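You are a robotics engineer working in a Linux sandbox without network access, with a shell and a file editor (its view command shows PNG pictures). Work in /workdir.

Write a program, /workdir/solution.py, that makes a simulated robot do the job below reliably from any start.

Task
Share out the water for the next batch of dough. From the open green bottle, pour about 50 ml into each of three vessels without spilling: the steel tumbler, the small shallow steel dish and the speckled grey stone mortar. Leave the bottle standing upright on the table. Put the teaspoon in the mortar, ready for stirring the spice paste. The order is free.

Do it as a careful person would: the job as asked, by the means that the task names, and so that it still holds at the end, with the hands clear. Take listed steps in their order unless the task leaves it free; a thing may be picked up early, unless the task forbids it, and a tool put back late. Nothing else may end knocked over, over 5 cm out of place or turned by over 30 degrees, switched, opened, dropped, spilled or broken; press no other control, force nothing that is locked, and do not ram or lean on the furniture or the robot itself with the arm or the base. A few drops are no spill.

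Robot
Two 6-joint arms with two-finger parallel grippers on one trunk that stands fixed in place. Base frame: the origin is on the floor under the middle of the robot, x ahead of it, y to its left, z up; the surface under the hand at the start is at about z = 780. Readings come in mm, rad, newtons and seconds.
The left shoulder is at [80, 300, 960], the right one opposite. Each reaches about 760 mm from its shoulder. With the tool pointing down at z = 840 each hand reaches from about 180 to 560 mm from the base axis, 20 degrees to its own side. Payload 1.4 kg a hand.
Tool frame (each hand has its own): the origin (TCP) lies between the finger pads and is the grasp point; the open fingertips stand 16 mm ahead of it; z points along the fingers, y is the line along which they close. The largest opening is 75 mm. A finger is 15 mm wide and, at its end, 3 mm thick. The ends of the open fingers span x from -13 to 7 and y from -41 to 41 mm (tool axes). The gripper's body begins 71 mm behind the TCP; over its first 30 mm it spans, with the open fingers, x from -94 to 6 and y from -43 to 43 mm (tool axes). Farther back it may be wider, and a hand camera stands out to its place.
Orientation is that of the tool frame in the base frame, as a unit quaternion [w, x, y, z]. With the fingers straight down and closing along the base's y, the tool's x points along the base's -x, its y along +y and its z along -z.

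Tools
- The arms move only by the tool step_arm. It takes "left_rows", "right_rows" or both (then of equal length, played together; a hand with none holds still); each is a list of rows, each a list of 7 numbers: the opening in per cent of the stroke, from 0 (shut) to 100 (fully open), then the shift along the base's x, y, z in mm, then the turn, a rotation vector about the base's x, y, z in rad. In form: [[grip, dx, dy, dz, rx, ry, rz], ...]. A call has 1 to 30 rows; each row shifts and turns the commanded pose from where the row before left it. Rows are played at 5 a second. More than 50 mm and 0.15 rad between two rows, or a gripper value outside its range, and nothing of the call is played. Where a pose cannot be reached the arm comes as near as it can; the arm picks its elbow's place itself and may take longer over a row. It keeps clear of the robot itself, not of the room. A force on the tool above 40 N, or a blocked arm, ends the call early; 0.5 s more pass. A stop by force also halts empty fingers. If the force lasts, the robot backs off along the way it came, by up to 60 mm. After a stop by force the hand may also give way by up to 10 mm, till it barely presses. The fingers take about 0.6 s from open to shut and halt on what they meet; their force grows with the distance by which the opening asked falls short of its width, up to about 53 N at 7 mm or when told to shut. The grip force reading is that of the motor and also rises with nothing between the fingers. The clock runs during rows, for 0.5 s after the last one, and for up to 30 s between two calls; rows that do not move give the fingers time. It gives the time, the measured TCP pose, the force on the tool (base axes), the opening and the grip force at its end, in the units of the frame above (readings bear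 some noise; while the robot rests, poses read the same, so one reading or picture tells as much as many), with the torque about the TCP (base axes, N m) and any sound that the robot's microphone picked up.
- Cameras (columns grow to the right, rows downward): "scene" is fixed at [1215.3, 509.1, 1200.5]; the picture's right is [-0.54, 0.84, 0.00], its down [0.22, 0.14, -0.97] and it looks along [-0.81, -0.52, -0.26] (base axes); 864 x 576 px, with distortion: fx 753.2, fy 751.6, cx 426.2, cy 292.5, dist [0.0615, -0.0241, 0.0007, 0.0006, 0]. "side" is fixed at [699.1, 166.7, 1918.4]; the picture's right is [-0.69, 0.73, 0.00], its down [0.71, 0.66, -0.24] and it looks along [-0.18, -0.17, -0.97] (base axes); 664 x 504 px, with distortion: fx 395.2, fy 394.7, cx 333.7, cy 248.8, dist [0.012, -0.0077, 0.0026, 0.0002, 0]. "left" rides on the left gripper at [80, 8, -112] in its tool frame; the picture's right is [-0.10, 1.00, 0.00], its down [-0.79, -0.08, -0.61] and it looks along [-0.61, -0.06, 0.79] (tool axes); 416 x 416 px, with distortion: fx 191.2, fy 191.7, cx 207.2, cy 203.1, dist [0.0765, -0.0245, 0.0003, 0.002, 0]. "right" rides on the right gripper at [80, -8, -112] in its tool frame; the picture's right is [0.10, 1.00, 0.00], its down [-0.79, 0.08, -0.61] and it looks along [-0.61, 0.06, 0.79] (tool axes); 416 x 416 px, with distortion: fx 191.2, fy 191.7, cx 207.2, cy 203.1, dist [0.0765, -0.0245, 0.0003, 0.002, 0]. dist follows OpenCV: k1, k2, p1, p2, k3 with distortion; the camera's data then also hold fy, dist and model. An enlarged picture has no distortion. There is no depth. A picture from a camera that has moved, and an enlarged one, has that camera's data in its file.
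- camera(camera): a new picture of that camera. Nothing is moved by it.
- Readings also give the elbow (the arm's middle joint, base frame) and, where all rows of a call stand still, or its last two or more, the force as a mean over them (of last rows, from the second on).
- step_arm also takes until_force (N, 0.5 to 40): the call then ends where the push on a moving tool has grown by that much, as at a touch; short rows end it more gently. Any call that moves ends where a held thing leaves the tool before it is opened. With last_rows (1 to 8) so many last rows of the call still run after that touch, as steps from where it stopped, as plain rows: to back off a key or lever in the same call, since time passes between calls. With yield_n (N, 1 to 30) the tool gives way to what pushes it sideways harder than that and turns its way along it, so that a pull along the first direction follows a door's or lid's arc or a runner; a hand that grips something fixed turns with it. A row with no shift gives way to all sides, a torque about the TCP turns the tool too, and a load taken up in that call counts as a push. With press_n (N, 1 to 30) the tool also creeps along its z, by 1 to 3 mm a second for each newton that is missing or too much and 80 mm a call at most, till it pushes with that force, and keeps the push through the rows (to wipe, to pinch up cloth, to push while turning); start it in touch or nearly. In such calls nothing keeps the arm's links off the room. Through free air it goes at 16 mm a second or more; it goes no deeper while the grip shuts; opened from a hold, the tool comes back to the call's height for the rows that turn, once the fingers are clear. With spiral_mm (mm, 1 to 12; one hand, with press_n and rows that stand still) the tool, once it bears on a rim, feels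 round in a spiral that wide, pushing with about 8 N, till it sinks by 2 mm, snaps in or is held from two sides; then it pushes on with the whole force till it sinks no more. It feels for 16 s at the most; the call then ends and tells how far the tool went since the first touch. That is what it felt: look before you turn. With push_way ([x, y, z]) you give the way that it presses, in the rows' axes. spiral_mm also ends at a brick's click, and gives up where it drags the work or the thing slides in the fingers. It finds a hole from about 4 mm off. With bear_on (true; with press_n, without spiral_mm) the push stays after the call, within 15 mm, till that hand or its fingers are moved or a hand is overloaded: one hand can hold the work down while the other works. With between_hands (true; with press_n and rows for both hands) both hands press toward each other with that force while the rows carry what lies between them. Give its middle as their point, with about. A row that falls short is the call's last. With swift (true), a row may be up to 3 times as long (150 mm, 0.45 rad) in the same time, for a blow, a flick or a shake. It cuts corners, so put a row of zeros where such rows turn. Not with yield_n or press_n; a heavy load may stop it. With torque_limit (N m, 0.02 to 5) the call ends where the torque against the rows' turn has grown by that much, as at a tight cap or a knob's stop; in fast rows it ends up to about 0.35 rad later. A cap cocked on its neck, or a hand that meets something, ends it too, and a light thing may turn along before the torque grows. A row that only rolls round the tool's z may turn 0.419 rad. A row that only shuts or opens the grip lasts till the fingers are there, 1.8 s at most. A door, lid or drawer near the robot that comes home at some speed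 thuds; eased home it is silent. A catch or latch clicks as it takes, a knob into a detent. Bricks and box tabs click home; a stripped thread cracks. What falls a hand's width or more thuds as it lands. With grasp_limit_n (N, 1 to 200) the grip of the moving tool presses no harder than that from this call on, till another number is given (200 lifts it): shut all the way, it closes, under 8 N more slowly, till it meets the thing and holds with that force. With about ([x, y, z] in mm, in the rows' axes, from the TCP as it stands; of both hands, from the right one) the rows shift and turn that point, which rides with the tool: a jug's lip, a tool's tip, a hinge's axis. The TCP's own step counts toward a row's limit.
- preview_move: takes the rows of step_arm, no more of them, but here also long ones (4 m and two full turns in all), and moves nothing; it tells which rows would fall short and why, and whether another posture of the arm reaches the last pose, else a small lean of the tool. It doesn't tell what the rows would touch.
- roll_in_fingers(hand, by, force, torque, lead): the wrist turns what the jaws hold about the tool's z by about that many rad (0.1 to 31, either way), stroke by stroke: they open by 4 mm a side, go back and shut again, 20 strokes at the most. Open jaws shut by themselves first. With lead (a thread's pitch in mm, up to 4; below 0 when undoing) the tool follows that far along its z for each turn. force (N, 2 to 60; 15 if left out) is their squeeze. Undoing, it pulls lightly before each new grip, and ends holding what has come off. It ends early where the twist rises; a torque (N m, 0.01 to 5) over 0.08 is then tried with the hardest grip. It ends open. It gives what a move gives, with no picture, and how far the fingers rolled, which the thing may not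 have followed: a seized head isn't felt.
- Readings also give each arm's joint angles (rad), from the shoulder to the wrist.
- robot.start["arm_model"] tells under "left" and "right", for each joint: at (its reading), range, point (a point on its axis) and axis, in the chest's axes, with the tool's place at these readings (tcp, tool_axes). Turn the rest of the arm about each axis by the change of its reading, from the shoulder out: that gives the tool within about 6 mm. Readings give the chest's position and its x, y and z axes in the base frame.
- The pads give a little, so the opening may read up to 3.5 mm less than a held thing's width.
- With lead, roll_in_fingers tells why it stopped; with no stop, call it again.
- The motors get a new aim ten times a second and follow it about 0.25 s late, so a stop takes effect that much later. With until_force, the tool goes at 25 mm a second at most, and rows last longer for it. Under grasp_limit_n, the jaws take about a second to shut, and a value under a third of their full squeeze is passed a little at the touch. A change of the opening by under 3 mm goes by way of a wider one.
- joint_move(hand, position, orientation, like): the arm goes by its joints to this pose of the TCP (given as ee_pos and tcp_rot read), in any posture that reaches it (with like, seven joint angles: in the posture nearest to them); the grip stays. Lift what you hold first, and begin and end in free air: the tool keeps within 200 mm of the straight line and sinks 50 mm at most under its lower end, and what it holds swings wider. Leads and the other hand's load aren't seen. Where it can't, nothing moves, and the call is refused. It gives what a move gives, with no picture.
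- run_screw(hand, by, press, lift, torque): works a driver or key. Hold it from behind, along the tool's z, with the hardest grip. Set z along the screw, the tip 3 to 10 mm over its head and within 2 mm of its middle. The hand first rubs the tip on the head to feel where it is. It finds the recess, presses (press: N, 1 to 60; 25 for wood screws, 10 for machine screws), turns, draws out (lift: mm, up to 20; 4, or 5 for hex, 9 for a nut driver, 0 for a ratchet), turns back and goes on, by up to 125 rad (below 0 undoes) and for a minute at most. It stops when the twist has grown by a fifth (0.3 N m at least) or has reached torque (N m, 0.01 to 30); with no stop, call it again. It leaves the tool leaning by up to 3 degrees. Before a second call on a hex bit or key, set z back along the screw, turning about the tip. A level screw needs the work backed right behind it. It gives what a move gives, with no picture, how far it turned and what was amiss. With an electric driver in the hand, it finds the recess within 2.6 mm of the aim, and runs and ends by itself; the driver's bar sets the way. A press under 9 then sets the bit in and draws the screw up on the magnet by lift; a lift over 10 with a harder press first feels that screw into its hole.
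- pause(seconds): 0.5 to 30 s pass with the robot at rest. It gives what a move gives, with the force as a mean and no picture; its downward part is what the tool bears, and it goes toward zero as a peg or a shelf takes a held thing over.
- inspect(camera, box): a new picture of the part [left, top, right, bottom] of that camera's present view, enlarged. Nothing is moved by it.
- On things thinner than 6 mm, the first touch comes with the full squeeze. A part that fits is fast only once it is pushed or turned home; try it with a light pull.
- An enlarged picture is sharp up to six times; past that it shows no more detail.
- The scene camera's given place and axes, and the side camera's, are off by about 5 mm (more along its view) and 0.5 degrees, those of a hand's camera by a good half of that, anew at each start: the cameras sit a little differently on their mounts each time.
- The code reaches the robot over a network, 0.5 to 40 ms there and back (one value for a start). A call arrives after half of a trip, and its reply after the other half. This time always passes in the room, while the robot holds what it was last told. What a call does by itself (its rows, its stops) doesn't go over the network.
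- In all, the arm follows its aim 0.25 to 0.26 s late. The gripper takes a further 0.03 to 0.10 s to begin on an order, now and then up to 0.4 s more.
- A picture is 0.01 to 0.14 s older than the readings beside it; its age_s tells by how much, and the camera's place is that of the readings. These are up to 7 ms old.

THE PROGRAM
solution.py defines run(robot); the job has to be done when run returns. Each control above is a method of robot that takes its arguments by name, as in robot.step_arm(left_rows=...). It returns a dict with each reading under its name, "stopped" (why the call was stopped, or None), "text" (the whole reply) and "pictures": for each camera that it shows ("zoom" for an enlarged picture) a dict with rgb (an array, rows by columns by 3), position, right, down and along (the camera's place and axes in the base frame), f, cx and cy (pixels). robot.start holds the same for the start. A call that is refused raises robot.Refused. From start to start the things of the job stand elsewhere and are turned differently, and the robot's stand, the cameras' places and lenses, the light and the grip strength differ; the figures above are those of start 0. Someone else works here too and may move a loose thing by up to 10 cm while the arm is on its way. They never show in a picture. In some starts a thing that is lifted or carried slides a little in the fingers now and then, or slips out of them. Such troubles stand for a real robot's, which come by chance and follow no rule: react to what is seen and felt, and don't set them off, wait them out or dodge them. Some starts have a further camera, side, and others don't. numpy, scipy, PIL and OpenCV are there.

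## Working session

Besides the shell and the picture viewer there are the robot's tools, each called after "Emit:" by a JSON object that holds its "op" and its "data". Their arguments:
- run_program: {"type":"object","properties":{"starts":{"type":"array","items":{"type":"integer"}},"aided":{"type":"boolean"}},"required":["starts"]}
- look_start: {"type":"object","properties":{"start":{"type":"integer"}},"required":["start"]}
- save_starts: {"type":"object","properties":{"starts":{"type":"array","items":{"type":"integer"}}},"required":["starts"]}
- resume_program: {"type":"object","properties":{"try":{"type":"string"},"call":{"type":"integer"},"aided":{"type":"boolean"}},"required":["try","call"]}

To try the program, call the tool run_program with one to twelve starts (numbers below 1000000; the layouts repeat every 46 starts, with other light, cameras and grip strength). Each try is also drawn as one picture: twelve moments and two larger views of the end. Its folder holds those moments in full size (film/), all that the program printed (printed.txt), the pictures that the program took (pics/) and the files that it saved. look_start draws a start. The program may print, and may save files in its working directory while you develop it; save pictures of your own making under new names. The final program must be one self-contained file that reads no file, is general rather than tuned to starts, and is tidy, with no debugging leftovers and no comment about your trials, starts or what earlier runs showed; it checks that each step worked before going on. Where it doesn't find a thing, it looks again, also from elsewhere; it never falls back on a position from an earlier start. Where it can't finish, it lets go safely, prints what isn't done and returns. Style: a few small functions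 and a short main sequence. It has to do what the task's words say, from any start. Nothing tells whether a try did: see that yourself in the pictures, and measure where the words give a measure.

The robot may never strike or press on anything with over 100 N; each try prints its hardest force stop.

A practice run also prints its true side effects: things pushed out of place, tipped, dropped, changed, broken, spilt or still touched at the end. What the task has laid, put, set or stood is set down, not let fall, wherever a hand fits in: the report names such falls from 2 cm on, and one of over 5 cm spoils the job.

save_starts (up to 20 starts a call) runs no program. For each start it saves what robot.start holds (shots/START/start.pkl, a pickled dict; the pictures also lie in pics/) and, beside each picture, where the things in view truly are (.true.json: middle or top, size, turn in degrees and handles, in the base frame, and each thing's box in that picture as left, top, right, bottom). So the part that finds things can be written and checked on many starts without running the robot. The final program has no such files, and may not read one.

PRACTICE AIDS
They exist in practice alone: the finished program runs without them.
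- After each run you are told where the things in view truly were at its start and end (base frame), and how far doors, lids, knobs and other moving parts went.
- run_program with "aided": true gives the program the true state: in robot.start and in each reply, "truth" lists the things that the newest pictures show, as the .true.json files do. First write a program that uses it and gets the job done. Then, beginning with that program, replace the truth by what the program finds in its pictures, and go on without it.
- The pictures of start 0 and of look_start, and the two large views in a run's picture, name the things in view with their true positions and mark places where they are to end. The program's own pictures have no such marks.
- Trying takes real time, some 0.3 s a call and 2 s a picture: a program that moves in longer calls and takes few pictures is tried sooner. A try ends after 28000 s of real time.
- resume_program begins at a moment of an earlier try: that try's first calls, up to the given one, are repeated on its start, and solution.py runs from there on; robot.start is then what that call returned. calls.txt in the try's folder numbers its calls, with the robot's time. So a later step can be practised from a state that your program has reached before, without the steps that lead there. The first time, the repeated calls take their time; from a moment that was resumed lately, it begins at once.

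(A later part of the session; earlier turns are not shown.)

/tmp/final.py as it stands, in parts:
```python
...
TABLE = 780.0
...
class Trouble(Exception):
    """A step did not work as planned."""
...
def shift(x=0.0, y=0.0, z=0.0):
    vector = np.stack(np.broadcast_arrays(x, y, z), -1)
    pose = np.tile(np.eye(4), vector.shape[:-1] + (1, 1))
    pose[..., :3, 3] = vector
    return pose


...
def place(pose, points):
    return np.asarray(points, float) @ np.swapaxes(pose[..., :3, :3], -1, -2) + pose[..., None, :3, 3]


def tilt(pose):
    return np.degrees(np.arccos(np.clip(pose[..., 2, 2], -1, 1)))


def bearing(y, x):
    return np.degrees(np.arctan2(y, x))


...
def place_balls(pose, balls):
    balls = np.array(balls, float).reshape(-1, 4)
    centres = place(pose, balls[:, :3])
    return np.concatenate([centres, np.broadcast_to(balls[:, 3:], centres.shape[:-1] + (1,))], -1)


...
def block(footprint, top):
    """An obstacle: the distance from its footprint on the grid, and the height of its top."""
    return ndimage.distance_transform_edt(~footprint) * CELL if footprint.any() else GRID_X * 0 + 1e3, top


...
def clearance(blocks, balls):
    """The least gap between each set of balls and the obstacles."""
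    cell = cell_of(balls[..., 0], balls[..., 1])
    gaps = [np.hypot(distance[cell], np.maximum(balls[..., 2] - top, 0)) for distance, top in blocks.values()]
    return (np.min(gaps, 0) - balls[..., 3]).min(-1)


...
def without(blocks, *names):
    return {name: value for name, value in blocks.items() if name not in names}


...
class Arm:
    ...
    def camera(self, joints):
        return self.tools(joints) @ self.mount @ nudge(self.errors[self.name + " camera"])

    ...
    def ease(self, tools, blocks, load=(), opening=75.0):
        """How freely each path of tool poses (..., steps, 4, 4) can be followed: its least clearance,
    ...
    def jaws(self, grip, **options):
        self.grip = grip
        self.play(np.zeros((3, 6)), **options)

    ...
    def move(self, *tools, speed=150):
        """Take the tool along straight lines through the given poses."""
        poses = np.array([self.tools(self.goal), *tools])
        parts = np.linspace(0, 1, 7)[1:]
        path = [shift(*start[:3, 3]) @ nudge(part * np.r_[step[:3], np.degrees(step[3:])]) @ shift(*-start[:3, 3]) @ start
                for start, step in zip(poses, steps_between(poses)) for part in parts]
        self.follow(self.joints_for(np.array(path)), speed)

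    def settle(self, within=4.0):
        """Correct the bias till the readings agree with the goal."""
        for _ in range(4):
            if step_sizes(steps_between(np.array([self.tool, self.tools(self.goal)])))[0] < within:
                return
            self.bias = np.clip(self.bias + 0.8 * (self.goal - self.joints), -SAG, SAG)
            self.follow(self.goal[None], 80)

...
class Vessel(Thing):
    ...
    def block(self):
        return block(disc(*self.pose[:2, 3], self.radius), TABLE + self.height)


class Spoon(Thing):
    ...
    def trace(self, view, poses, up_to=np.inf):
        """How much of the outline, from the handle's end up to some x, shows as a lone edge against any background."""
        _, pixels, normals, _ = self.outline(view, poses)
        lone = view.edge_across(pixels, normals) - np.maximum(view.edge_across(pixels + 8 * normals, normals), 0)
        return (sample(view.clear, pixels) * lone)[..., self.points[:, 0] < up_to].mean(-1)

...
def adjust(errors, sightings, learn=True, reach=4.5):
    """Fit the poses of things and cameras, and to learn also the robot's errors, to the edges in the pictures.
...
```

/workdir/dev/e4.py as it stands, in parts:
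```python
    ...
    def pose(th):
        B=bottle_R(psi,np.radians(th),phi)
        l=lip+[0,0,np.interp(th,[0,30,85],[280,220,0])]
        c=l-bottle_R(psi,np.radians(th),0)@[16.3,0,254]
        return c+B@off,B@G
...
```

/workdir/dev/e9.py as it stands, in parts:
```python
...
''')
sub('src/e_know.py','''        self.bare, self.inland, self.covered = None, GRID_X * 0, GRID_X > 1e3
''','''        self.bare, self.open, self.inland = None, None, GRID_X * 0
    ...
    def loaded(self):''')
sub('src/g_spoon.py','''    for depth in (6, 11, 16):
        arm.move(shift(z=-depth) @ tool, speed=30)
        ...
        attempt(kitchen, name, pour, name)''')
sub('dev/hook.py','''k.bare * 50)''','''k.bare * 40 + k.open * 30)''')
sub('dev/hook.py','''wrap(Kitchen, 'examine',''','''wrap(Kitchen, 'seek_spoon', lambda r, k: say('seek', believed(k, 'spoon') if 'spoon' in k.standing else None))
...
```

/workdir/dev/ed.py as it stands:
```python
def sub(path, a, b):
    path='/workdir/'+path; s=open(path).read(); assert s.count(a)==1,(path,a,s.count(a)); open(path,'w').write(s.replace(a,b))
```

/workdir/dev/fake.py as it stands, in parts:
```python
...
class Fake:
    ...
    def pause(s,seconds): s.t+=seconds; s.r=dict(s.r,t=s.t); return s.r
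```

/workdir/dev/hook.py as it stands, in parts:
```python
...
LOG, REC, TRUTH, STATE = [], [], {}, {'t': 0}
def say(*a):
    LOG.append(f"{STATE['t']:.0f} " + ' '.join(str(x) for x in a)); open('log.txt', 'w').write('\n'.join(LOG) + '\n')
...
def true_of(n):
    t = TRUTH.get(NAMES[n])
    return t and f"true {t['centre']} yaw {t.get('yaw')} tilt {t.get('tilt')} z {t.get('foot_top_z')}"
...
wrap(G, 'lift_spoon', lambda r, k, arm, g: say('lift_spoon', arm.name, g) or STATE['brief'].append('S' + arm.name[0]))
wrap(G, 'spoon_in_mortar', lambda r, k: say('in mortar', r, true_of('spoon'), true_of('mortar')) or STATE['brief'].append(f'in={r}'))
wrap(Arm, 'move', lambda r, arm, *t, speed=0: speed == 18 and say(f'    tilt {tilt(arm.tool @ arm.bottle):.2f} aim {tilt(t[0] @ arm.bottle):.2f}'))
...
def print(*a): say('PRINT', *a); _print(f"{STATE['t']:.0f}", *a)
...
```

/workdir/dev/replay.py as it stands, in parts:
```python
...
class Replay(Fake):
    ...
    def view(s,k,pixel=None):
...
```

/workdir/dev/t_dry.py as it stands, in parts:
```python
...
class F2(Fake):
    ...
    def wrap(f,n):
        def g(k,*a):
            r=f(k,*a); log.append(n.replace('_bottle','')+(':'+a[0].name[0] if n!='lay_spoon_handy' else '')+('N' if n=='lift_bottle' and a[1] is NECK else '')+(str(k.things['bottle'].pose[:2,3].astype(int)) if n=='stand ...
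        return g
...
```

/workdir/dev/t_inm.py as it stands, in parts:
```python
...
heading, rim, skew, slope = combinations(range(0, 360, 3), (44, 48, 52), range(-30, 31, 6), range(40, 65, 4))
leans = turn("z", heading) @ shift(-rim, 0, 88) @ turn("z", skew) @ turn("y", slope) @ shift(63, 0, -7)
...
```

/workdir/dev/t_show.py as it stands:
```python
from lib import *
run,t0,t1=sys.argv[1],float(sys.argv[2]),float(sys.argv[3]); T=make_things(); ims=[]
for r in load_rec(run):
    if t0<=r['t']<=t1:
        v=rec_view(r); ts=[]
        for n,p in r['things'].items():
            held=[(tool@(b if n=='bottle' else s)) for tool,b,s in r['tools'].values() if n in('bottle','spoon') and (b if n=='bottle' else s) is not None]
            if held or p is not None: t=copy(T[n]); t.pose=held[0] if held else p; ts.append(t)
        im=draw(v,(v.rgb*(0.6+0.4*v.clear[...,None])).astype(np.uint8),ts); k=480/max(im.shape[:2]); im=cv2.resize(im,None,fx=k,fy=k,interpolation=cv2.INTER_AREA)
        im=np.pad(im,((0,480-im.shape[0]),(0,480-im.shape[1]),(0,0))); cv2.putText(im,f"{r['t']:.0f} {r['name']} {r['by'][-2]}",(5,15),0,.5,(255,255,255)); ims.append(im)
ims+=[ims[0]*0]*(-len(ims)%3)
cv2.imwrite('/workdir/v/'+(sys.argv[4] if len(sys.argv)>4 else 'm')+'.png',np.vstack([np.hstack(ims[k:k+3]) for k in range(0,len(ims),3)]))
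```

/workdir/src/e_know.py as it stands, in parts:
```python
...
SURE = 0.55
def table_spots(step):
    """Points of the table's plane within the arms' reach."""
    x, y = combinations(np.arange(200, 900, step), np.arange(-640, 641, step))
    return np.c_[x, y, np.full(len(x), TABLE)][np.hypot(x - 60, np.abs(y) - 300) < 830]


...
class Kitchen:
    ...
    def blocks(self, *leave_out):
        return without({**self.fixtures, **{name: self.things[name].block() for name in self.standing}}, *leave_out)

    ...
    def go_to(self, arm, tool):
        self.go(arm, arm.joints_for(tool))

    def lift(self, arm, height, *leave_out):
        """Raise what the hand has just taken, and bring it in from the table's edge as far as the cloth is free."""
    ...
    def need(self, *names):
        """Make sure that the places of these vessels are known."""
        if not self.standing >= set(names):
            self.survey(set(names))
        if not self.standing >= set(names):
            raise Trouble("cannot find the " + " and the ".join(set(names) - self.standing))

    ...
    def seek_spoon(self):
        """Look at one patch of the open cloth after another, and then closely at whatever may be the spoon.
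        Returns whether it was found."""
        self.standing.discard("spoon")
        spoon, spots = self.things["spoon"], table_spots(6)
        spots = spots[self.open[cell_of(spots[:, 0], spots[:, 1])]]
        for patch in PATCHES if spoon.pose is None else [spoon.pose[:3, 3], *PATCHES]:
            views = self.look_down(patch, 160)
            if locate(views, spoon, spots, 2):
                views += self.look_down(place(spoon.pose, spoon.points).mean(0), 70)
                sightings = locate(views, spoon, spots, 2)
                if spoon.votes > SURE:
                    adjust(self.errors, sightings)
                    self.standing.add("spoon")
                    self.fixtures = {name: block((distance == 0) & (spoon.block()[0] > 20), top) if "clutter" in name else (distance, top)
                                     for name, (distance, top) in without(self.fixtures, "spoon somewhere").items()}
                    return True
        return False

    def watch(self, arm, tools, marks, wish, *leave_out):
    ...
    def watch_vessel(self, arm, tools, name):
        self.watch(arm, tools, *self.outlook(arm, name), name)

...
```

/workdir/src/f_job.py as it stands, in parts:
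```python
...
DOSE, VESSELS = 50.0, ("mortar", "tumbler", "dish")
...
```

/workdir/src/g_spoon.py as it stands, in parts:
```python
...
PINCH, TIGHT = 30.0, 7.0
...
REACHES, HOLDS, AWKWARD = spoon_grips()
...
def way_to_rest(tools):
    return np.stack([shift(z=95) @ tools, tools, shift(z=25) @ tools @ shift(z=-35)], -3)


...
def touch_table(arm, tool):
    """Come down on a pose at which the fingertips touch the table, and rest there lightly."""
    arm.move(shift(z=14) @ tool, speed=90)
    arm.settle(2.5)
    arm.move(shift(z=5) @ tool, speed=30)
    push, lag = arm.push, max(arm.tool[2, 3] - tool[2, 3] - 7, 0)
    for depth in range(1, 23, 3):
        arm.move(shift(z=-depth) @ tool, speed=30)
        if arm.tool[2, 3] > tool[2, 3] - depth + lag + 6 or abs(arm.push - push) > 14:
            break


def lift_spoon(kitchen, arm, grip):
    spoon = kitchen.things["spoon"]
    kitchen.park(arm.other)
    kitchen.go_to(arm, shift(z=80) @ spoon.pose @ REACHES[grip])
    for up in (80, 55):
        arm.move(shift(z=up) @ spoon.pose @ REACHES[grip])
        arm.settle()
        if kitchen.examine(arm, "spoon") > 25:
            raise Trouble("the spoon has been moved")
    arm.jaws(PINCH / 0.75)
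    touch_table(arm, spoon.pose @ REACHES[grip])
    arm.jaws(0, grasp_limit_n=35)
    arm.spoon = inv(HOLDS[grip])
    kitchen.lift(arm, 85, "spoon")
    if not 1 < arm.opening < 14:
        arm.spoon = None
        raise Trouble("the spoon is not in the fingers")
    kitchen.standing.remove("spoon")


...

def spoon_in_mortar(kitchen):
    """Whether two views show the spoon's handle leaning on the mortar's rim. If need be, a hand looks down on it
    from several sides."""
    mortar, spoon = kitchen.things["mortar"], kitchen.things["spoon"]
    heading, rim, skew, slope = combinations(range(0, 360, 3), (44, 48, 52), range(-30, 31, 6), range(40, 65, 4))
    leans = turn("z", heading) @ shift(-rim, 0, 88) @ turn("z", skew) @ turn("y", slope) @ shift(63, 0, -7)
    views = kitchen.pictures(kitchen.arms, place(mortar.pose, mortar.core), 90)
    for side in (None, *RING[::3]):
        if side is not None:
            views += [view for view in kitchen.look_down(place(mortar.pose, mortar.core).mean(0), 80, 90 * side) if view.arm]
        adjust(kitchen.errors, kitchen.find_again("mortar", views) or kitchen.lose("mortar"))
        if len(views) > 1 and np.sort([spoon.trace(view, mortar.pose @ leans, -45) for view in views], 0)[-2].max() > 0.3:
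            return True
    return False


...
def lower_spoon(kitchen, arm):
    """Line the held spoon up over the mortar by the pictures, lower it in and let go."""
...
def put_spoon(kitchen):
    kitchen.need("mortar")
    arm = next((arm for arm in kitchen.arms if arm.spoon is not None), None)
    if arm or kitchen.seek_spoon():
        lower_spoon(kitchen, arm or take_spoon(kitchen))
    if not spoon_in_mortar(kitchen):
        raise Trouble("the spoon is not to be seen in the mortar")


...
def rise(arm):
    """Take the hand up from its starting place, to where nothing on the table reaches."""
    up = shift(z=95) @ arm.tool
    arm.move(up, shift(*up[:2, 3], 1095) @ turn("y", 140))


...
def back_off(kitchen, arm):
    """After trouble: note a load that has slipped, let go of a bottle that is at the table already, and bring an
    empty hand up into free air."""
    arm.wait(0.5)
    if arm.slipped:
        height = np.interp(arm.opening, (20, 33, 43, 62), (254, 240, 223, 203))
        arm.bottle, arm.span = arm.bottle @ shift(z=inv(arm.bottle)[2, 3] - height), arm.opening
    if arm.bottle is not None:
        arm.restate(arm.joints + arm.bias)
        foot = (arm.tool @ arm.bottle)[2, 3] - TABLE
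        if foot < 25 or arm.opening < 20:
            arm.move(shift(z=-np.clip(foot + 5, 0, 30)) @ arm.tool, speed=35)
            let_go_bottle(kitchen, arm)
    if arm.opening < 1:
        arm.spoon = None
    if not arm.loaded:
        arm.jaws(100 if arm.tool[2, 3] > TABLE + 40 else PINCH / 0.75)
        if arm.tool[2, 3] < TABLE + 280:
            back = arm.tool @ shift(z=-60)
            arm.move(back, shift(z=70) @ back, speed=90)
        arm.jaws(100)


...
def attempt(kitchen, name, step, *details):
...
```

```bash
cd /workdir; rm -rf src_old6; cp -r src src_old6; cat > /tmp/e.py <<'E'
import sys; sys.path.insert(0,'dev')
from ed import sub
sub('src/e_know.py','''        """Look at one patch of the open cloth after another, and then closely at whatever may be the spoon.
        Returns whether it was found."""
        self.standing.discard("spoon")
        spoon, spots = self.things["spoon"], table_spots(6)
''','''        """Look at one patch of the open cloth after another, and then closely at whatever may be the spoon, till a match
        leaves no doubt; else take the best that a hand's camera bears out. Returns whether there was any."""
        self.standing.discard("spoon")
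        spoon, spots, (votes, best) = self.things["spoon"], table_spots(6), (SURE, None)
''')
sub('src/e_know.py','''                if spoon.votes > SURE:
                    adjust(self.errors, sightings)
                    self.standing.add("spoon")
                    self.fixtures = {name: block((distance == 0) & (spoon.block()[0] > 20), top) if "clutter" in name else (distance, top)
                                     for name, (distance, top) in without(self.fixtures, "spoon somewhere").items()}
                    return True
        return False
''','''                if spoon.votes > votes and any(view.arm for view, *_ in sightings):
                    votes, best = spoon.votes, (spoon.pose, sightings)
            if votes > 2 * SURE:
                break
        if best:
            spoon.pose, sightings = best
            adjust(self.errors, sightings)
            self.standing.add("spoon")
            self.fixtures = {name: block((distance == 0) & (spoon.block()[0] > 20), top) if "clutter" in name else (distance, top)
                             for name, (distance, top) in self.fixtures.items() if "spoon" not in name}
        return best is not None
''')
sub('src/g_spoon.py','''abs(arm.push - push) > 14:
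            break
''','''abs(arm.push - push) > 14:
            break
    arm.move(shift(z=2.5 - depth) @ tool, speed=30)
''')
sub('src/g_spoon.py','''def spoon_in_mortar(kitchen):
    """Whether two views show the spoon's handle leaning on the mortar's rim. If need be, a hand looks down on it
    from several sides."""
''','''def find_leaning_spoon(kitchen):
    """The spoon's pose in the mortar's frame, once two views show its handle leaning on the rim. If need be, a hand
    looks down on it from several sides."""
''')
sub('src/g_spoon.py','''        if len(views) > 1 and np.sort([spoon.trace(view, mortar.pose @ leans, -45) for view in views], 0)[-2].max() > 0.3:
            return True
    return False
''','''        traces = np.sort([spoon.trace(view, mortar.pose @ leans, -45) for view in views], 0)[-2:]
        if len(views) > 1 and traces[0].max() > 0.3:
            return leans[(traces.sum(0) + (traces[0] > 0.3)).argmax()]
    raise Trouble("the spoon is not to be seen in the mortar")


def retake_spoon(kitchen):
    """Lift a spoon that has fallen into the mortar by its handle, so that it can be set down as it should."""
    mortar, lean, holds = kitchen.things["mortar"], find_leaning_spoon(kitchen), HOLDS @ shift(z=5)
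    eases = np.array([arm.ease(way_to_rest(mortar.pose @ lean @ holds), kitchen.blocks(), opening=PINCH) for arm in kitchen.arms])
    if eases.max() < 0:
        raise Trouble("no hand can get at the spoon in the mortar")
    index, grip = np.unravel_index(eases.argmax(), eases.shape)
    arm = kitchen.arms[index]
    kitchen.watch_vessel(arm, way_to_rest(mortar.pose @ lean @ holds[grip]), "mortar")
    arm.settle()
    lean = find_leaning_spoon(kitchen)
    above, down, away = way_to_rest(mortar.pose @ lean @ holds[grip])
    kitchen.go_to(arm, above)
    arm.jaws(PINCH / 0.75)
    for tool in (away, down):
        arm.move(tool, speed=60)
        arm.settle(2.5)
    pinch_spoon(arm, holds[grip], partial(arm.move, above, speed=90))
    return arm
''')
sub('src/g_spoon.py','''def lift_spoon(kitchen, arm, grip):
''','''def pinch_spoon(arm, hold, lift):
    arm.jaws(0, grasp_limit_n=35)
    arm.spoon = inv(hold)
    lift()
    if not 1 < arm.opening < 14:
        arm.spoon = None
        raise Trouble("the spoon is not in the fingers")


def lift_spoon(kitchen, arm, grip):
''')
sub('src/g_spoon.py','''    arm.jaws(0, grasp_limit_n=35)
    arm.spoon = inv(HOLDS[grip])
    kitchen.lift(arm, 85, "spoon")
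    if not 1 < arm.opening < 14:
        arm.spoon = None
        raise Trouble("the spoon is not in the fingers")
    kitchen.standing''','''    pinch_spoon(arm, HOLDS[grip], partial(kitchen.lift, arm, 85, "spoon"))
    kitchen.standing''')
sub('src/g_spoon.py','''    if not spoon_in_mortar(kitchen):
        raise Trouble("the spoon is not to be seen in the mortar")
''','''    elif "spoon's handle" not in kitchen.fixtures:
        lower_spoon(kitchen, retake_spoon(kitchen))
    find_leaning_spoon(kitchen)
''')
sub('src/g_spoon.py','''        if arm.tool[2, 3] < TABLE + 280:
''','''        if clearance(kitchen.blocks(), place_balls(arm.tool, [(0, 0, 0, 110)])) < 0:
''')
sub('src/g_spoon.py','''and bring an
    empty hand up into free air."""''','''and bring an
    empty hand that is close to anything up into free air."""''')
sub('dev/hook.py','''wrap(G, 'spoon_in_mortar', lambda r, k: say('in mortar', r, true_of('spoon'), true_of('mortar')) or STATE['brief'].append(f'in={r}'))''',
'''wrap(G, 'find_leaning_spoon', lambda r, k: say('in mortar', place(k.things['mortar'].pose @ r, [(-47, 0, 7)])[0], round(bearing(r[1, 0], r[0, 0])), round(tilt(r)), true_of('spoon'), k.things['mortar'].pose[:2, 3], true_of('mortar')) or STATE['brief'].append('in'))
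wrap(G, 'retake_spoon', lambda r, k: STATE['brief'].append('RETAKE'))''')
E
python3 /tmp/e.py; sh build.sh dev/hook.py; cat dev/t_dry.py; grep -n "" runs/025_start123/calls.txt | sed -n '350,366p' | cut -c1-200; cat dev/t_inm.py
```

```text
1654 solution.py
import lib, t_plan
from t_plan import *
G=lib.__dict__
class F2(Fake):
    def step_arm(s,left_rows=None,right_rows=None,**kw):
        super().step_arm(left_rows,right_rows)
        for h,rows in(('left',left_rows),('right',right_rows)):
            if rows:
                g=rows[-1][0]
                if g>0: s.r[h+'_opening']=g*.75
                elif 'grasp_limit_n' in kw: z=s.r[h+'_ee_pos'][2]-780; s.r[h+'_opening']=6 if z<50 else 70 if z<200 else 32
                a=[a for a in K.arms if a.name==h][0]; a.reading=s.r
                o=a.other; b=a.loaded_balls(a.joints); g=gap_between(b,o.loaded_balls(o.joints))
                if g<20: import traceback; print(h,round(g),[f.name for f in traceback.extract_stack()][-7:-1],a.tool[:3,3],a.other.tool[:3,3],a.other.joints)
                s.low=min(s.low,g); s.n+=1
        s.r['stopped']=None; s.r['t']=s.t
        return s.r
t_plan.Fake=F2
Kitchen.picture=lambda *a,**k:[]
Kitchen.examine=lambda *a:0.
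Kitchen.seek_spoon=lambda k:True
def eg(k,arm,*a,**kw): pass
_lr=let_run
def lr(arm,*a):
    t,p=_lr(arm,*a); K.true=water_left(K.true,t,tilt(p@arm.bottle),0.5,.35); log.append(round(K.true)); return t,p
G['let_run']=lr
Kitchen.examine_grip=eg; Kitchen.true=181
Kitchen.pictures=lambda k,*a,**kw:[0,0] if kw else []
G['water_level']=lambda k,*a:np.interp(k.true,LEVEL_VOLUMES,LEVELS)
G['best_slide']=lambda g,s:g
def sim(k):
    m=k.things['mortar']
    for side in RING[::3]: k.look_down(place(m.pose, m.core).mean(0), 80, 90 * side); a=k.arms[int(m.pose[1,3]>=0)]; log.append((a.camera(a.joints)[:3,3]-m.pose[:3,3]).astype(int))
    return True
G['spoon_in_mortar']=sim
log=[]
_f=Arm.follow
def fo(a,path,speed=150):
    if a.loaded:
        p=a.tools(blend(np.vstack([a.goal,path]),np.linspace(0,len(path),30)))[:,:3,3]; k='spoon' if a.spoon is not None else 'bottle'
        h,e=STAT.get(k,(0,999)); STAT[k]=(max(h,int(p[:,2].max()-TABLE)),min(e,int(K.inland[cell_of(p[:,0],p[:,1])].min())))
    _f(a,path,speed)
Arm.follow=fo; STAT={}
_l=Kitchen.lift
def li(k,arm,*a):
    p=arm.tool[:3,3]; _l(k,arm,*a); q=arm.tool[:3,3]; log.append(f"up{(q-p).round().astype(int)} edge {k.inland[cell_of(*p[:2])]:.0f}>{k.inland[cell_of(*q[:2])]:.0f}")
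Kitchen.lift=li
for n in('lift_bottle','stand_bottle','lift_spoon','lay_spoon_handy'):
    def wrap(f,n):
        def g(k,*a):
            r=f(k,*a); log.append(n.replace('_bottle','')+(':'+a[0].name[0] if n!='lay_spoon_handy' else '')+('N' if n=='lift_bottle' and a[1] is NECK else '')+(str(k.things['bottle'].pose[:2,3].astype(int)) if n=='stand_bottle' else '')); return r
        return g
    G[n]=wrap(G[n],n)
for s in [int(x) for x in sys.argv[1:]] or range(36):
    K=kitchen_for(s); K.robot.low=999; K.robot.n=0; K.true=181; t0=time.time(); log.clear(); STAT.clear()
    G['Kitchen']=lambda r:K; G['Kitchen'].need=Kitchen.need
    G['run'](K.robot); print(s,f'sim {K.robot.t:.0f}s calls {K.robot.n} cpu {time.time()-t0:.0f} gap {K.robot.low:.0f}',STAT,*log,flush=True)
350:350 454.1 s step_arm
351:351 454.9 s step_arm
352:352 455.6 s step_arm
353:353 457.5 s step_arm
354:354 459.4 s step_arm
355:355 464.0 s step_arm
356:356 467.7 s step_arm
357:357 468.7 s pause
358:358 470.2 s step_arm
359:359 473.2 s step_arm
360:360 474.3 s step_arm
361:361 475.3 s pause
362:362 476.4 s step_arm
363:363 477.6 s step_arm
364:364 481.0 s step_arm
365:365 483.7 s step_arm
366:366 483.7 s inspect
from lib import *
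T=make_things(); spoon=T['spoon']
heading, rim, skew, slope = combinations(range(0, 360, 3), (44, 48, 52), range(-30, 31, 6), range(40, 65, 4))
leans = turn("z", heading) @ shift(-rim, 0, 88) @ turn("z", skew) @ turn("y", slope) @ shift(63, 0, -7)
for run in sys.argv[1:]:
    R=load_rec(run); idx=[i for i,r in enumerate(R) if 'spoon_in_mortar' in r['by'] and r['name']=='right' and r['file']]
    S=[]
    for i in idx:
        r=R[i]; m=R[min(i+1,len(R)-1)]['things']['mortar']; e=r['pose'][:3,3]-m[:3,3]
        if np.hypot(*e[:2])<200 and e[2]>280:
            v=rec_view(r); th=copy(T['mortar']); th.pose=m; adjust(Errors(),[(v,th,m)],learn=False)
            S.append(spoon.trace(v,th.pose@leans,-45)); print(run,round(r['t']),e.round(),round(S[-1].max(),2))
    print('pairs',[round(float(np.minimum(S[i],S[j]).max()),2) for i in range(len(S)) for j in range(i)][:40])
```

```bash
cd /workdir; cat build.sh; cat dev/hook.py > dev/hook_retake.py; cat >> dev/hook_retake.py <<'E'

def _run(robot):
    for n in ('scene', 'left', 'right'):
        if n not in robot.start['pictures']: robot.start['pictures'].update(robot.camera(camera=n)['pictures'])
    kitchen = Kitchen(robot)
    resumed = robot.start['t'] > 5
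    for arm in kitchen.arms:
        rise(arm)
        arm.jaws(100)
    kitchen.need("bottle", *VESSELS)
    if not resumed:
        attempt(kitchen, "spoon", put_spoon)
        del kitchen.fixtures["spoon's handle"]
        kitchen.seek_spoon = lambda: False
    attempt(kitchen, "spoon", put_spoon)
    attempt(kitchen, "clear hands", clear_hands)
E
sh build.sh dev/hook_retake.py
```

```text
cd /workdir; cat src/[a-z]_*.py "$@" > solution.py; python3 -m py_compile solution.py && wc -l solution.py
1670 solution.py
```

Emit:
{"op": "resume_program", "data": {"try": "025_start123", "call": 356, "aided": true}}

```text
start 123: the program ran to its end; ended at 664 s after 123 calls; force stops 0; side effects: teaspoon was dropped, not set down; teaspoon was let fall 6 cm into its place; picture: runs/026_start123/film.png
truly, at the start (base frame, mm): green water bottle middle [294.0, -70.0, 907.0], turned -105.0 degrees; steel tumbler middle [456.0, -107.0, 828.0], turned 59.0 degrees; small steel dish middle [414.0, 24.0, 795.0], turned -162.0 degrees; mortar middle [453.0, -442.0, 825.0], turned -175.0 degrees; work table top [755.0, 400.0, 780.0], turned -90.0 degrees; teaspoon middle [334.0, -253.0, 787.0], turned -85.0 degrees; kitchen scale tare button middle [604.0, -405.0, 799.0], slid to -0.0 (shut 0.0, open 2.0); striped board middle [622.0, 409.0, 788.0], turned -73.0 degrees; dough strand middle [660.0, 405.0, 798.0]; kitchen scale middle [690.0, -350.0, 789.0], turned -90.0 degrees; bottle cap middle [280.0, 10.0, 789.0], turned -90.0 degrees; hanging ring middle [572.0, 563.0, 785.0], turned to -0.4 degrees (shut -1.0, open 100.0); dough scrap middle [676.0, 134.0, 794.0]; dough lump middle [730.0, 188.0, 812.0]; steel mixing bowl middle [735.0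, 148.0, 821.0], turned -90.0 degrees; dough ring middle [785.0, 421.0, 786.0]
truly, at the end (base frame, mm): green water bottle middle [620.0, -127.0, 907.0], turned -160.0 degrees; steel tumbler middle [456.0, -107.0, 828.0], turned 59.0 degrees; small steel dish middle [414.0, 24.0, 795.0], turned -162.0 degrees; mortar middle [453.0, -442.0, 825.0], turned -175.0 degrees; work table top [755.0, 400.0, 780.0], turned -90.0 degrees; teaspoon middle [440.0, -413.0, 854.0], turned -77.0 degrees
truly, parts that move: kitchen scale tare button slides from 0 (shut) to 2 (open) mm: -0 at the start, -0 to -0 on the way, -0 at the end; hanging ring turns from -1 (shut) to 100 (open) degrees: -0.4 at the start, -0.4 to -0.4 on the way, -0.4 at the end
629 spoon: the spoon has shifted in the fingers
664 real 261 p p p c p c p p c p c p c c in in RETAKE in
```

```bash
cd /workdir; awk '$1>590' runs/026_start123/log.txt | cut -c1-230; python3 dev/t_show.py 026_start123 604 660
```

```text
598   look_down [ 453.  -443.4  867.5] 80 votes before 0.3024176599971213
598 in mortar [ 475.3 -407.4  855.4] -129 52 true [473.0, -407.0, 859.0] yaw -129.0 tilt 53 z [799.0, 918.0] [ 453.2 -443.3] true [453.0, -442.0, 825.0] yaw -175.0 tilt 0 z [780.0, 870.0]
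611   settle r [ 492.1 -388.4  986.7] err(tool) [ 1.8 -1.2  1.1] [-0.1  0.3  0.1] bias [ 0.2 -0.8  0.4 -0.2 -0.1 -0.2]
611 in mortar [ 470.5 -403.7  855.4] -135 52 true [473.0, -407.0, 859.0] yaw -129.0 tilt 53 z [799.0, 918.0] [ 453.9 -443. ] true [453.0, -442.0, 825.0] yaw -175.0 tilt 0 z [780.0, 870.0]
617   jaws r 40.0 29.9 [ 489.6 -384.7  989.8] err(tool) [-1.6 -0.1  0.5] [-0.3 -0.6 -0. ] bias [ 0.2 -0.8  0.4 -0.2 -0.1 -0.2] call 83
620   settle r [ 468.3 -404.5  940.3] err(tool) [ 0.1  1.  -0.1] [-0.1 -0.1 -0.4] bias [-0.1 -0.   0.5 -0.1 -0.2 -0.7]
622   settle r [ 488.4 -386.2  893.5] err(tool) [ 0.6 -0.3 -0.3] [-0.  -0.1 -0.2] bias [ 0.1  0.1  0.8 -0.3  0.6 -0.1]
624   jaws r 0 2.5 [ 488.3 -386.2  891.8] err(tool) [ 2.  -0.2  0.7] [ 0.2 -0.  -0. ] bias [ 0.1  0.1  0.8 -0.3  0.6 -0.1] call 89
629   settle r [ 483.4 -390.   992.2] err(tool) [0.7 1.  1.1] [-0.1  0.3  0.2] bias [-0.1  0.4 -0.  -0.   0.3 -0.4]
629 examine 0.4 mortar [ 454.2 -442.9  823.8] tilt 0.0 votes 0.72 true [453.0, -442.0, 825.0] yaw -175.0 tilt 0 z [780.0, 870.0] off [-0.   0.2  0.1  1.3 -1.5 -2.7]
629   slid by [16.8 -4.6] 2.3 score [13. 43.]
629   slid by [-15.7  -8. ] -8.1 score [-31.  47.]
629   slid by [-1.2  1.1] 1.7 score [-5. 10.]
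629 PRINT spoon: the spoon has shifted in the fingers
634   jaws l 100 74.8 [ 434.3  -30.5 1098.2] err(tool) [ 0.3 -2.   2.3] [-0.  -0.9 -0.2] bias [0. 0. 0. 0. 0. 0.] call 101
636   jaws l 100 74.8 [ 434.3  -30.5 1098.2] err(tool) [ 0.3 -2.   2.3] [-0.  -0.9 -0.2] bias [0. 0. 0. 0. 0. 0.] call 102
640   settle r [ 454.1 -413.4  995.5] err(tool) [0.5 0.1 1.2] [-0.2 -0.   0.1] bias [-0.2 -0.8  0.6 -0.6 -0.2 -0.2]
640 examine 1.5 mortar [ 455.7 -442.7  823.8] tilt 0.0 votes 0.71 true [453.0, -442.0, 825.0] yaw -175.0 tilt 0 z [780.0, 870.0] off [-0.1  0.2  0.1  1.3 -1.6 -2.7]
640   slid by [6.2 0.1] 0.9 score [15. 52.]
640   slid by [ 7.  -1.8] -1.1 score [19. 35.]
640   slid by [-13.6  -3.6] -6.7 score [10. 39.]
643   settle r [ 453.8 -412.6 1001.5] err(tool) [ 0.8 -0.6 -0.7] [ 0.3  0.1 -0.2] bias [-0.2 -0.8  0.6 -0.6 -0.2 -0.2]
645   settle r [ 452.7 -411.6  930.6] err(tool) [ 1.2  1.  -1. ] [ 0.1 -0.   0.2] bias [-0.2  0.2  0.3 -0.3 -0.3 -0.3]
646     z 908.3 lag 3.4 push 2.4
648   jaws r 40.0 30.5 [ 455.7 -413.1  908.9] err(tool) [-0.5 -0.9  0.6] [ 0.1 -0.3  0.3] bias [0. 0. 0. 0. 0. 0.] call 116
652   jaws r 100 74.8 [ 453.4 -412.9  997.6] err(tool) [ 4.4  0.7 -0.7] [-0.4 -0.4  0.4] bias [0. 0. 0. 0. 0. 0.] call 118
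652 in mortar [ 448.7 -411.7  857.7] -69 40 true [440.0, -413.0, 854.0] yaw -77.0 tilt 48 z [797.0, 912.0] [ 455.7 -442.8] true [453.0, -442.0, 825.0] yaw -175.0 tilt 0 z [780.0, 870.0]
664 PRINT real 261 p p p c p c p p c p c p c c in in RETAKE in
```

View /workdir/v/m.png

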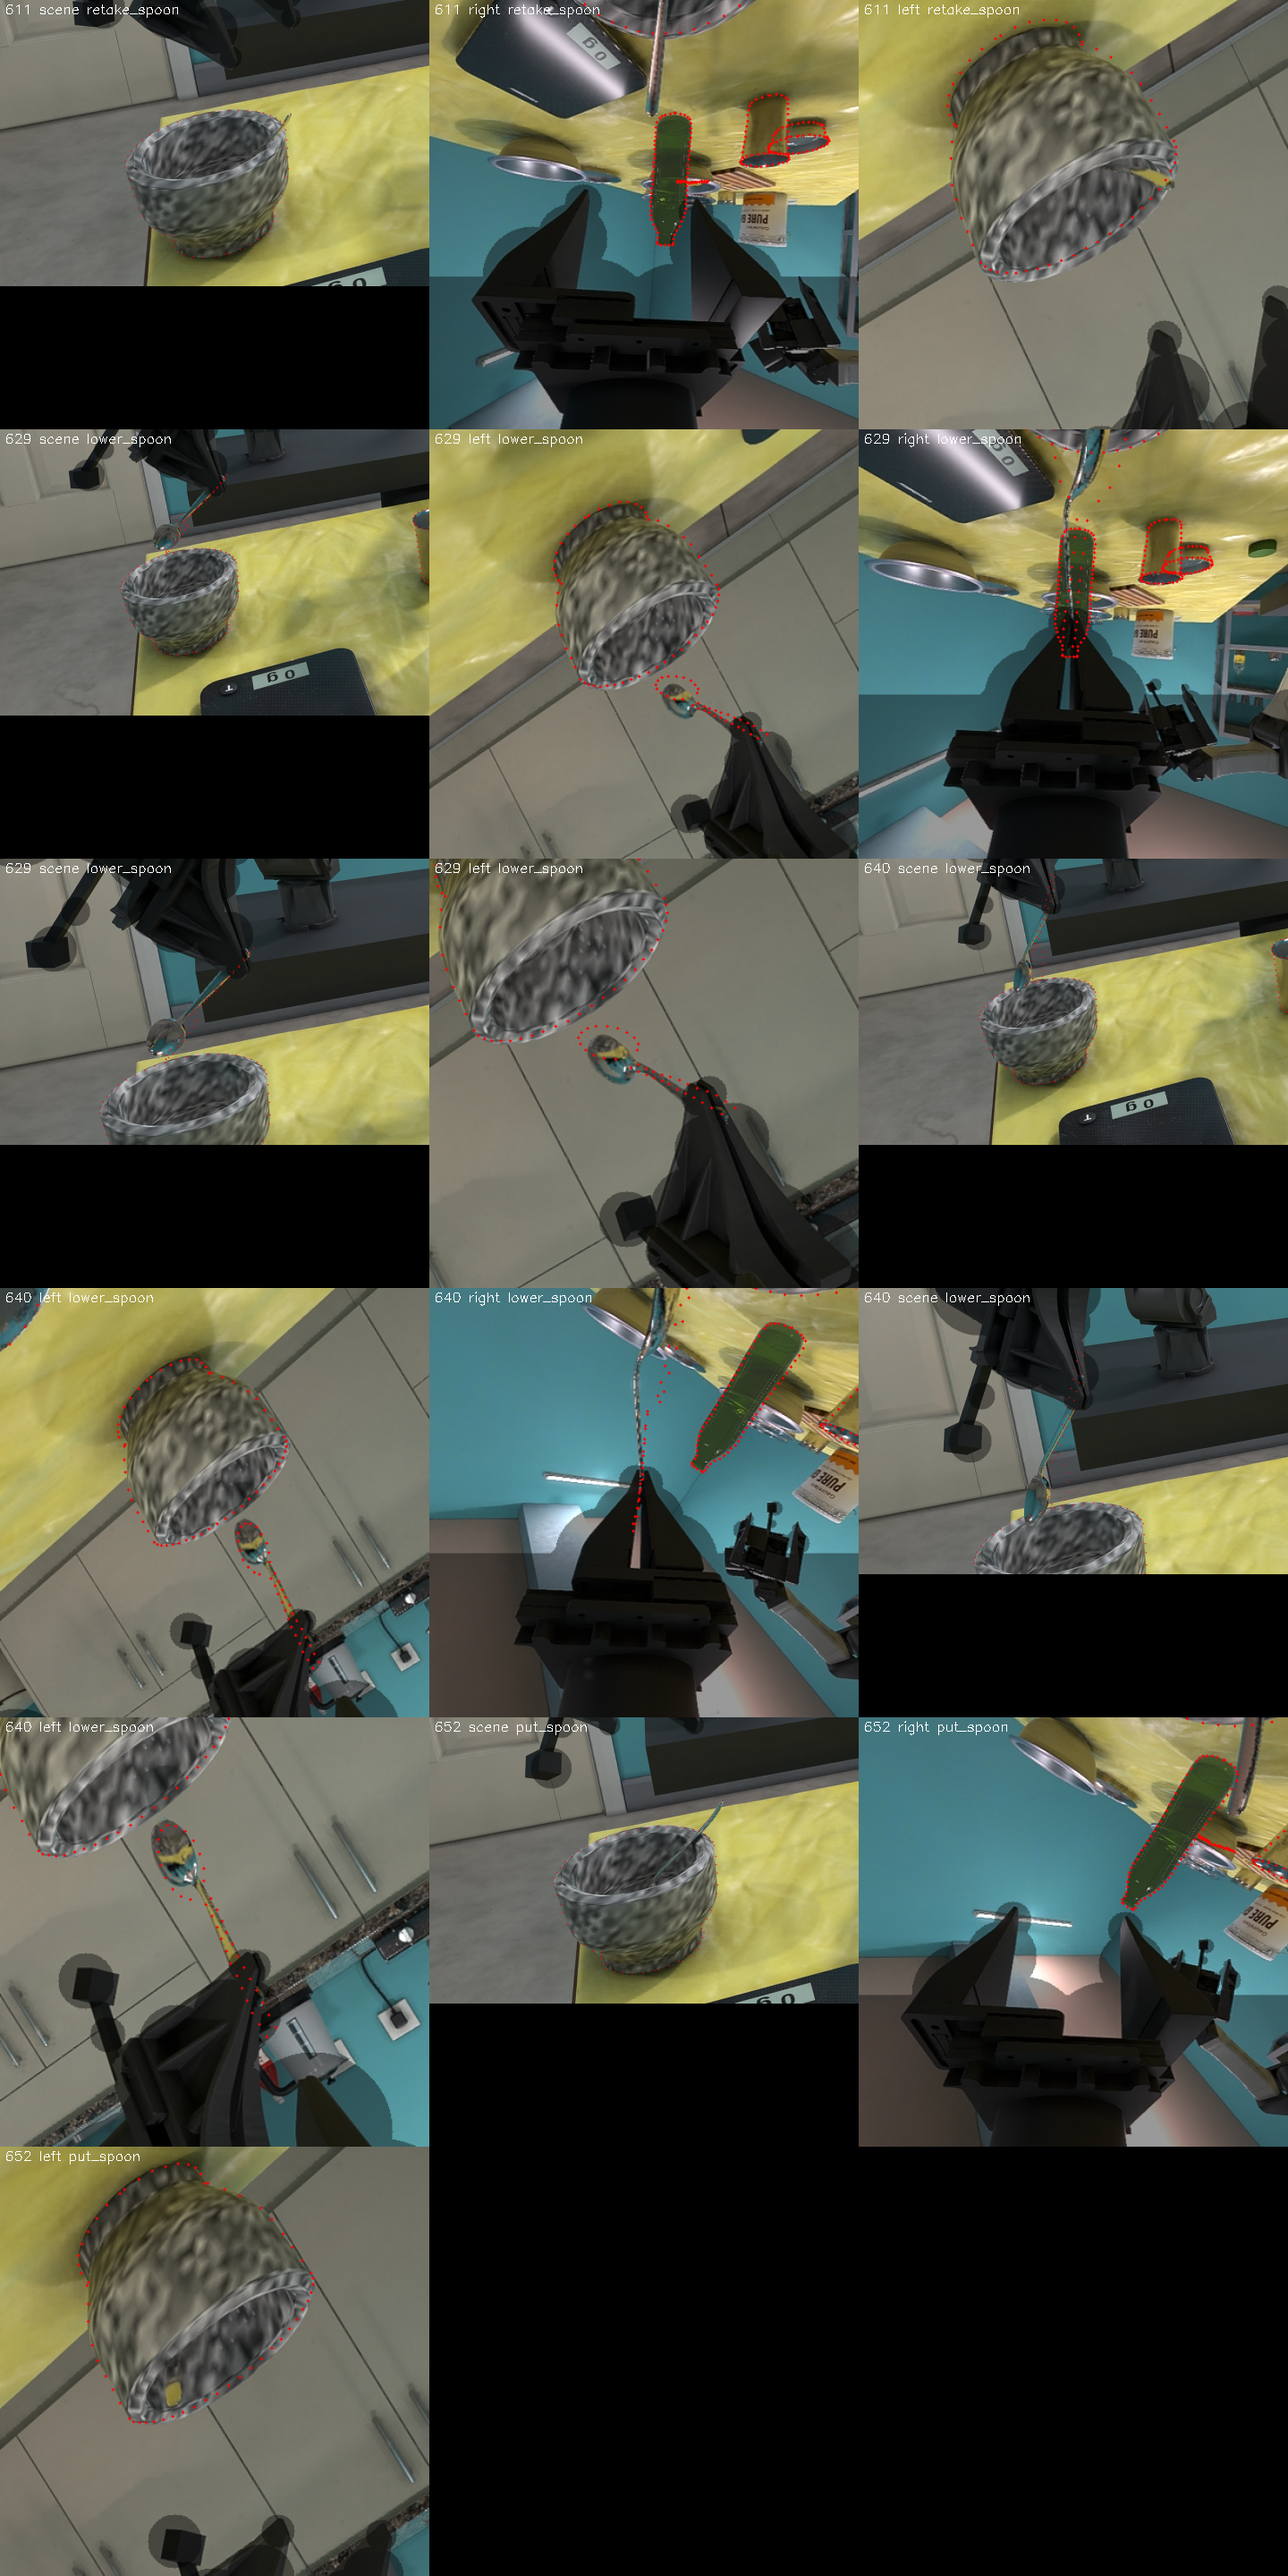

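```bash
cd /workdir; head -20 runs/026_start123/log.txt | cut -c1-200; head -12 runs/026_start123/calls.txt; ls runs/026_start123 runs/026_start123/film; cat runs/026_start123/printed.txt; grep -rl "let fall" runs/*/*.txt | head
```

```text
474   jaws r 100 75.0 [ 478.7 -392.1 1091.2] err(tool) [ 0.6 -0.9  4.5] [-0.4  0.5  0.3] bias [0. 0. 0. 0. 0. 0.] call 5
482   jaws l 100 74.8 [ 423.4    0.5 1093.7] err(tool) [ 2.4 -3.3 -0.3] [ 1.1 -1.  -0. ] bias [0. 0. 0. 0. 0. 0.] call 7
516 survey mortar [ 451.9 -443.8  823.8] tilt 0.0 votes 1.62 true [453.0, -442.0, 825.0] yaw -175.0 tilt 0 z [780.0, 870.0]
516 survey tumbler [ 454.1 -108.5  827. ] tilt 0.0 votes 2.78 true [456.0, -107.0, 828.0] yaw 59.0 tilt 0 z [780.0, 875.0]
516 survey bottle [ 618.8 -129.2  906.8] tilt 0.0 votes 3.88 true [620.0, -127.0, 907.0] yaw -160.0 tilt 0 z [780.0, 1034.0]
516 survey dish [411.7  22.8 795. ] tilt 0.0 votes 4.09 true [414.0, 24.0, 795.0] yaw -162.0 tilt 0 z [780.0, 811.0]
516    chest [ 1.2 -1.4 -1.3  0.2 -0.4  0. ]
516    scene [0.4 0.2 1.3 0.  0.2 0.1]
516    left seat [ 0.1 -0.2 -0.2  0.   0.   0. ]
516    left joints [ 0.1  0.1  0.1  1.4 -1.3 -2.7]
516    left camera [-0.   0.2  0.4 -0.4  0.2  0. ]
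516    right seat [-0.1  0.1 -0.1  0.  -0.   0. ]
516    right joints [ 0.  -0.1 -0.   0.6 -0.3 -2. ]
516    right camera [ 0.1  0.4  0.1 -0.1  0.1  0. ]
529   look_down [ 340. -350.  780.] 160 votes before None
532   look_down [ 340. -120.  780.] 160 votes before 0.048522287578109356
540   look_down [340. 120. 780.] 160 votes before 0.046257719694049425
543   look_down [520.6 179.1 787.8] 70 votes before 0.07349132478913611
547   look_down [340. 350. 780.] 160 votes before 0.12055847589376223
550   look_down [519.5 183.1 787.8] 70 votes before 0.08158644277903779
1 3.0 s step_arm
2 5.7 s step_arm
3 8.3 s step_arm
4 10.6 s step_arm
5 10.6 s inspect
6 12.6 s step_arm
7 12.6 s inspect
8 17.2 s step_arm
9 17.2 s inspect
10 20.4 s step_arm
11 20.4 s inspect
12 24.2 s step_arm
runs/026_start123:
calls.txt
film
film.png
log.txt
map.png
pics
printed.txt
rec.pkl
solution.py

runs/026_start123/film:
00_0s.png
01_26s.png
02_74s.png
03_109s.png
04_137s.png
05_174s.png
06_226s.png
07_280s.png
08_351s.png
09_464s.png
10_560s.png
11_664s.png
629 spoon: the spoon has shifted in the fingers
664 real 261 p p p c p c p p c p c p c c in in RETAKE in
```

View /workdir/runs/026_start123/film.png

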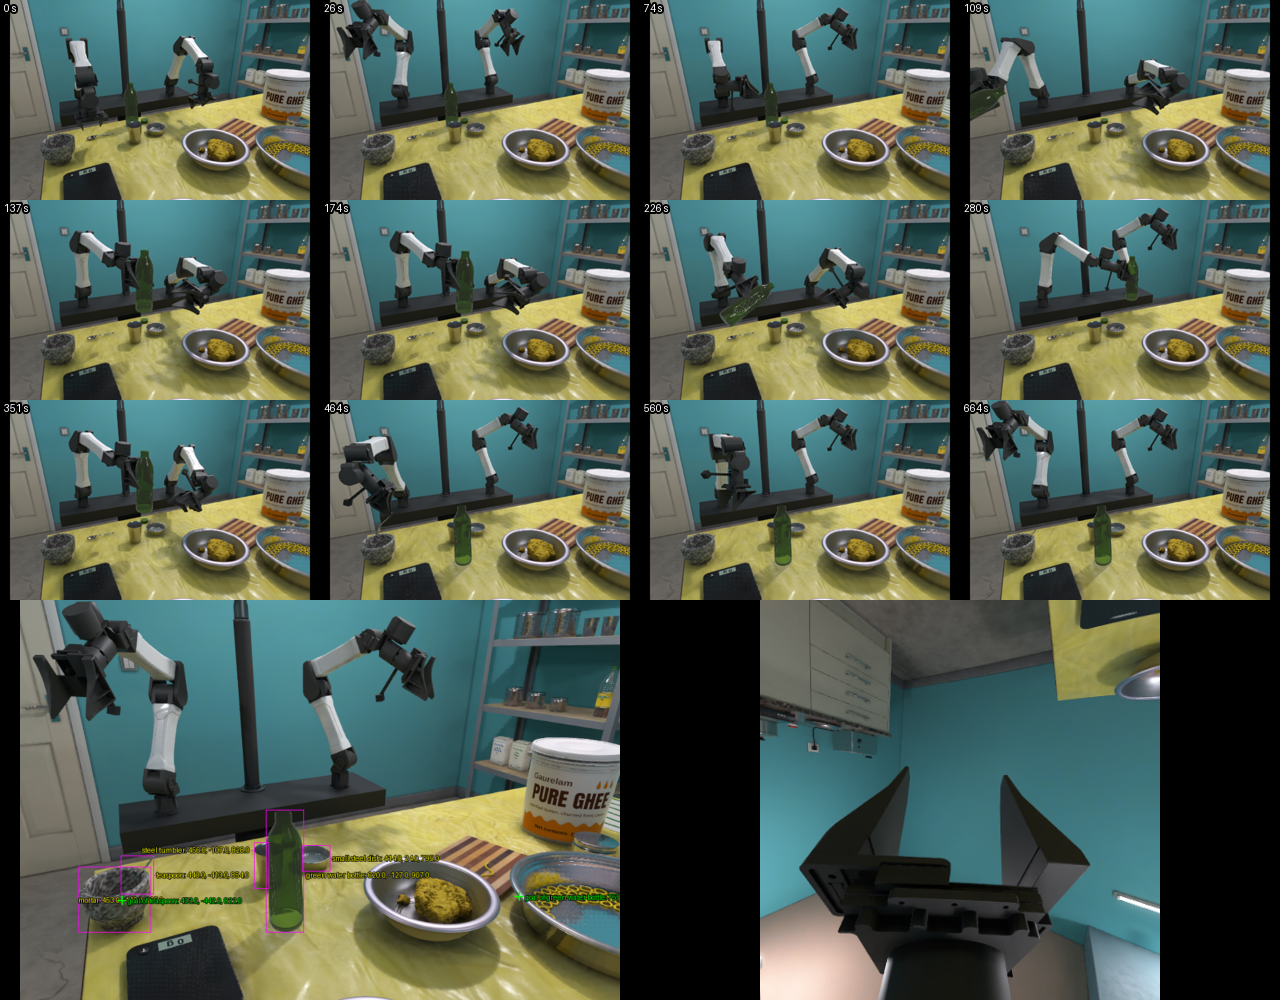

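```bash
cd /workdir; cat > solution.py <<'E'
def run(robot):
    print(robot.start["stopped"], robot.start["right_opening"])
    r = robot.pause(seconds=2)
    print(r["right_opening"])
E
```

```text
(no output)
```

Emit:
{"op": "resume_program", "data": {"try": "025_start123", "call": 356, "aided": true}}

```text
start 123: the program ran to its end; ended at 472 s after 1 calls; force stops 0; side effects: teaspoon is still touched; picture: runs/027_start123/film.png
truly, at the start (base frame, mm): green water bottle middle [294.0, -70.0, 907.0], turned -105.0 degrees; steel tumbler middle [456.0, -107.0, 828.0], turned 59.0 degrees; small steel dish middle [414.0, 24.0, 795.0], turned -162.0 degrees; mortar middle [453.0, -442.0, 825.0], turned -175.0 degrees; work table top [755.0, 400.0, 780.0], turned -90.0 degrees; teaspoon middle [334.0, -253.0, 787.0], turned -85.0 degrees; kitchen scale tare button middle [604.0, -405.0, 799.0], slid to -0.0 (shut 0.0, open 2.0); striped board middle [622.0, 409.0, 788.0], turned -73.0 degrees; dough strand middle [660.0, 405.0, 798.0]; kitchen scale middle [690.0, -350.0, 789.0], turned -90.0 degrees; bottle cap middle [280.0, 10.0, 789.0], turned -90.0 degrees; hanging ring middle [572.0, 563.0, 785.0], turned to -0.4 degrees (shut -1.0, open 100.0); dough scrap middle [676.0, 134.0, 794.0]; dough lump middle [730.0, 188.0, 812.0]; steel mixing bowl middle [735.0, 148.0, 821.0], turned -90.0 degrees; dough ring middle [785.0, 421.0, 786.0]
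truly, at the end (base frame, mm): green water bottle middle [620.0, -127.0, 907.0], turned -160.0 degrees; steel tumbler middle [456.0, -107.0, 828.0], turned 59.0 degrees; small steel dish middle [414.0, 24.0, 795.0], turned -162.0 degrees; mortar middle [453.0, -442.0, 825.0], turned -175.0 degrees; work table top [755.0, 400.0, 780.0], turned -90.0 degrees; teaspoon middle [478.0, -398.0, 938.0], turned -122.0 degrees; kitchen scale tare button middle [604.0, -405.0, 799.0], slid to -0.0 (shut 0.0, open 2.0); kitchen scale middle [690.0, -350.0, 789.0], turned -90.0 degrees; bottle cap middle [280.0, 10.0, 789.0], turned -90.0 degrees; dough scrap middle [676.0, 134.0, 794.0]; steel mixing bowl middle [735.0, 148.0, 821.0], turned -90.0 degrees; dough lump middle [730.0, 188.0, 812.0]
truly, parts that move: kitchen scale tare button slides from 0 (shut) to 2 (open) mm: -0 at the start, -0 to -0 on the way, -0 at the end; hanging ring turns from -1 (shut) to 100 (open) degrees: -0.4 at the start, -0.4 to -0.4 on the way, -0.4 at the end
None 1.2
1.2
```

```bash
cd /workdir; sh build.sh dev/hook_retake.py
```

```text
1670 solution.py
```

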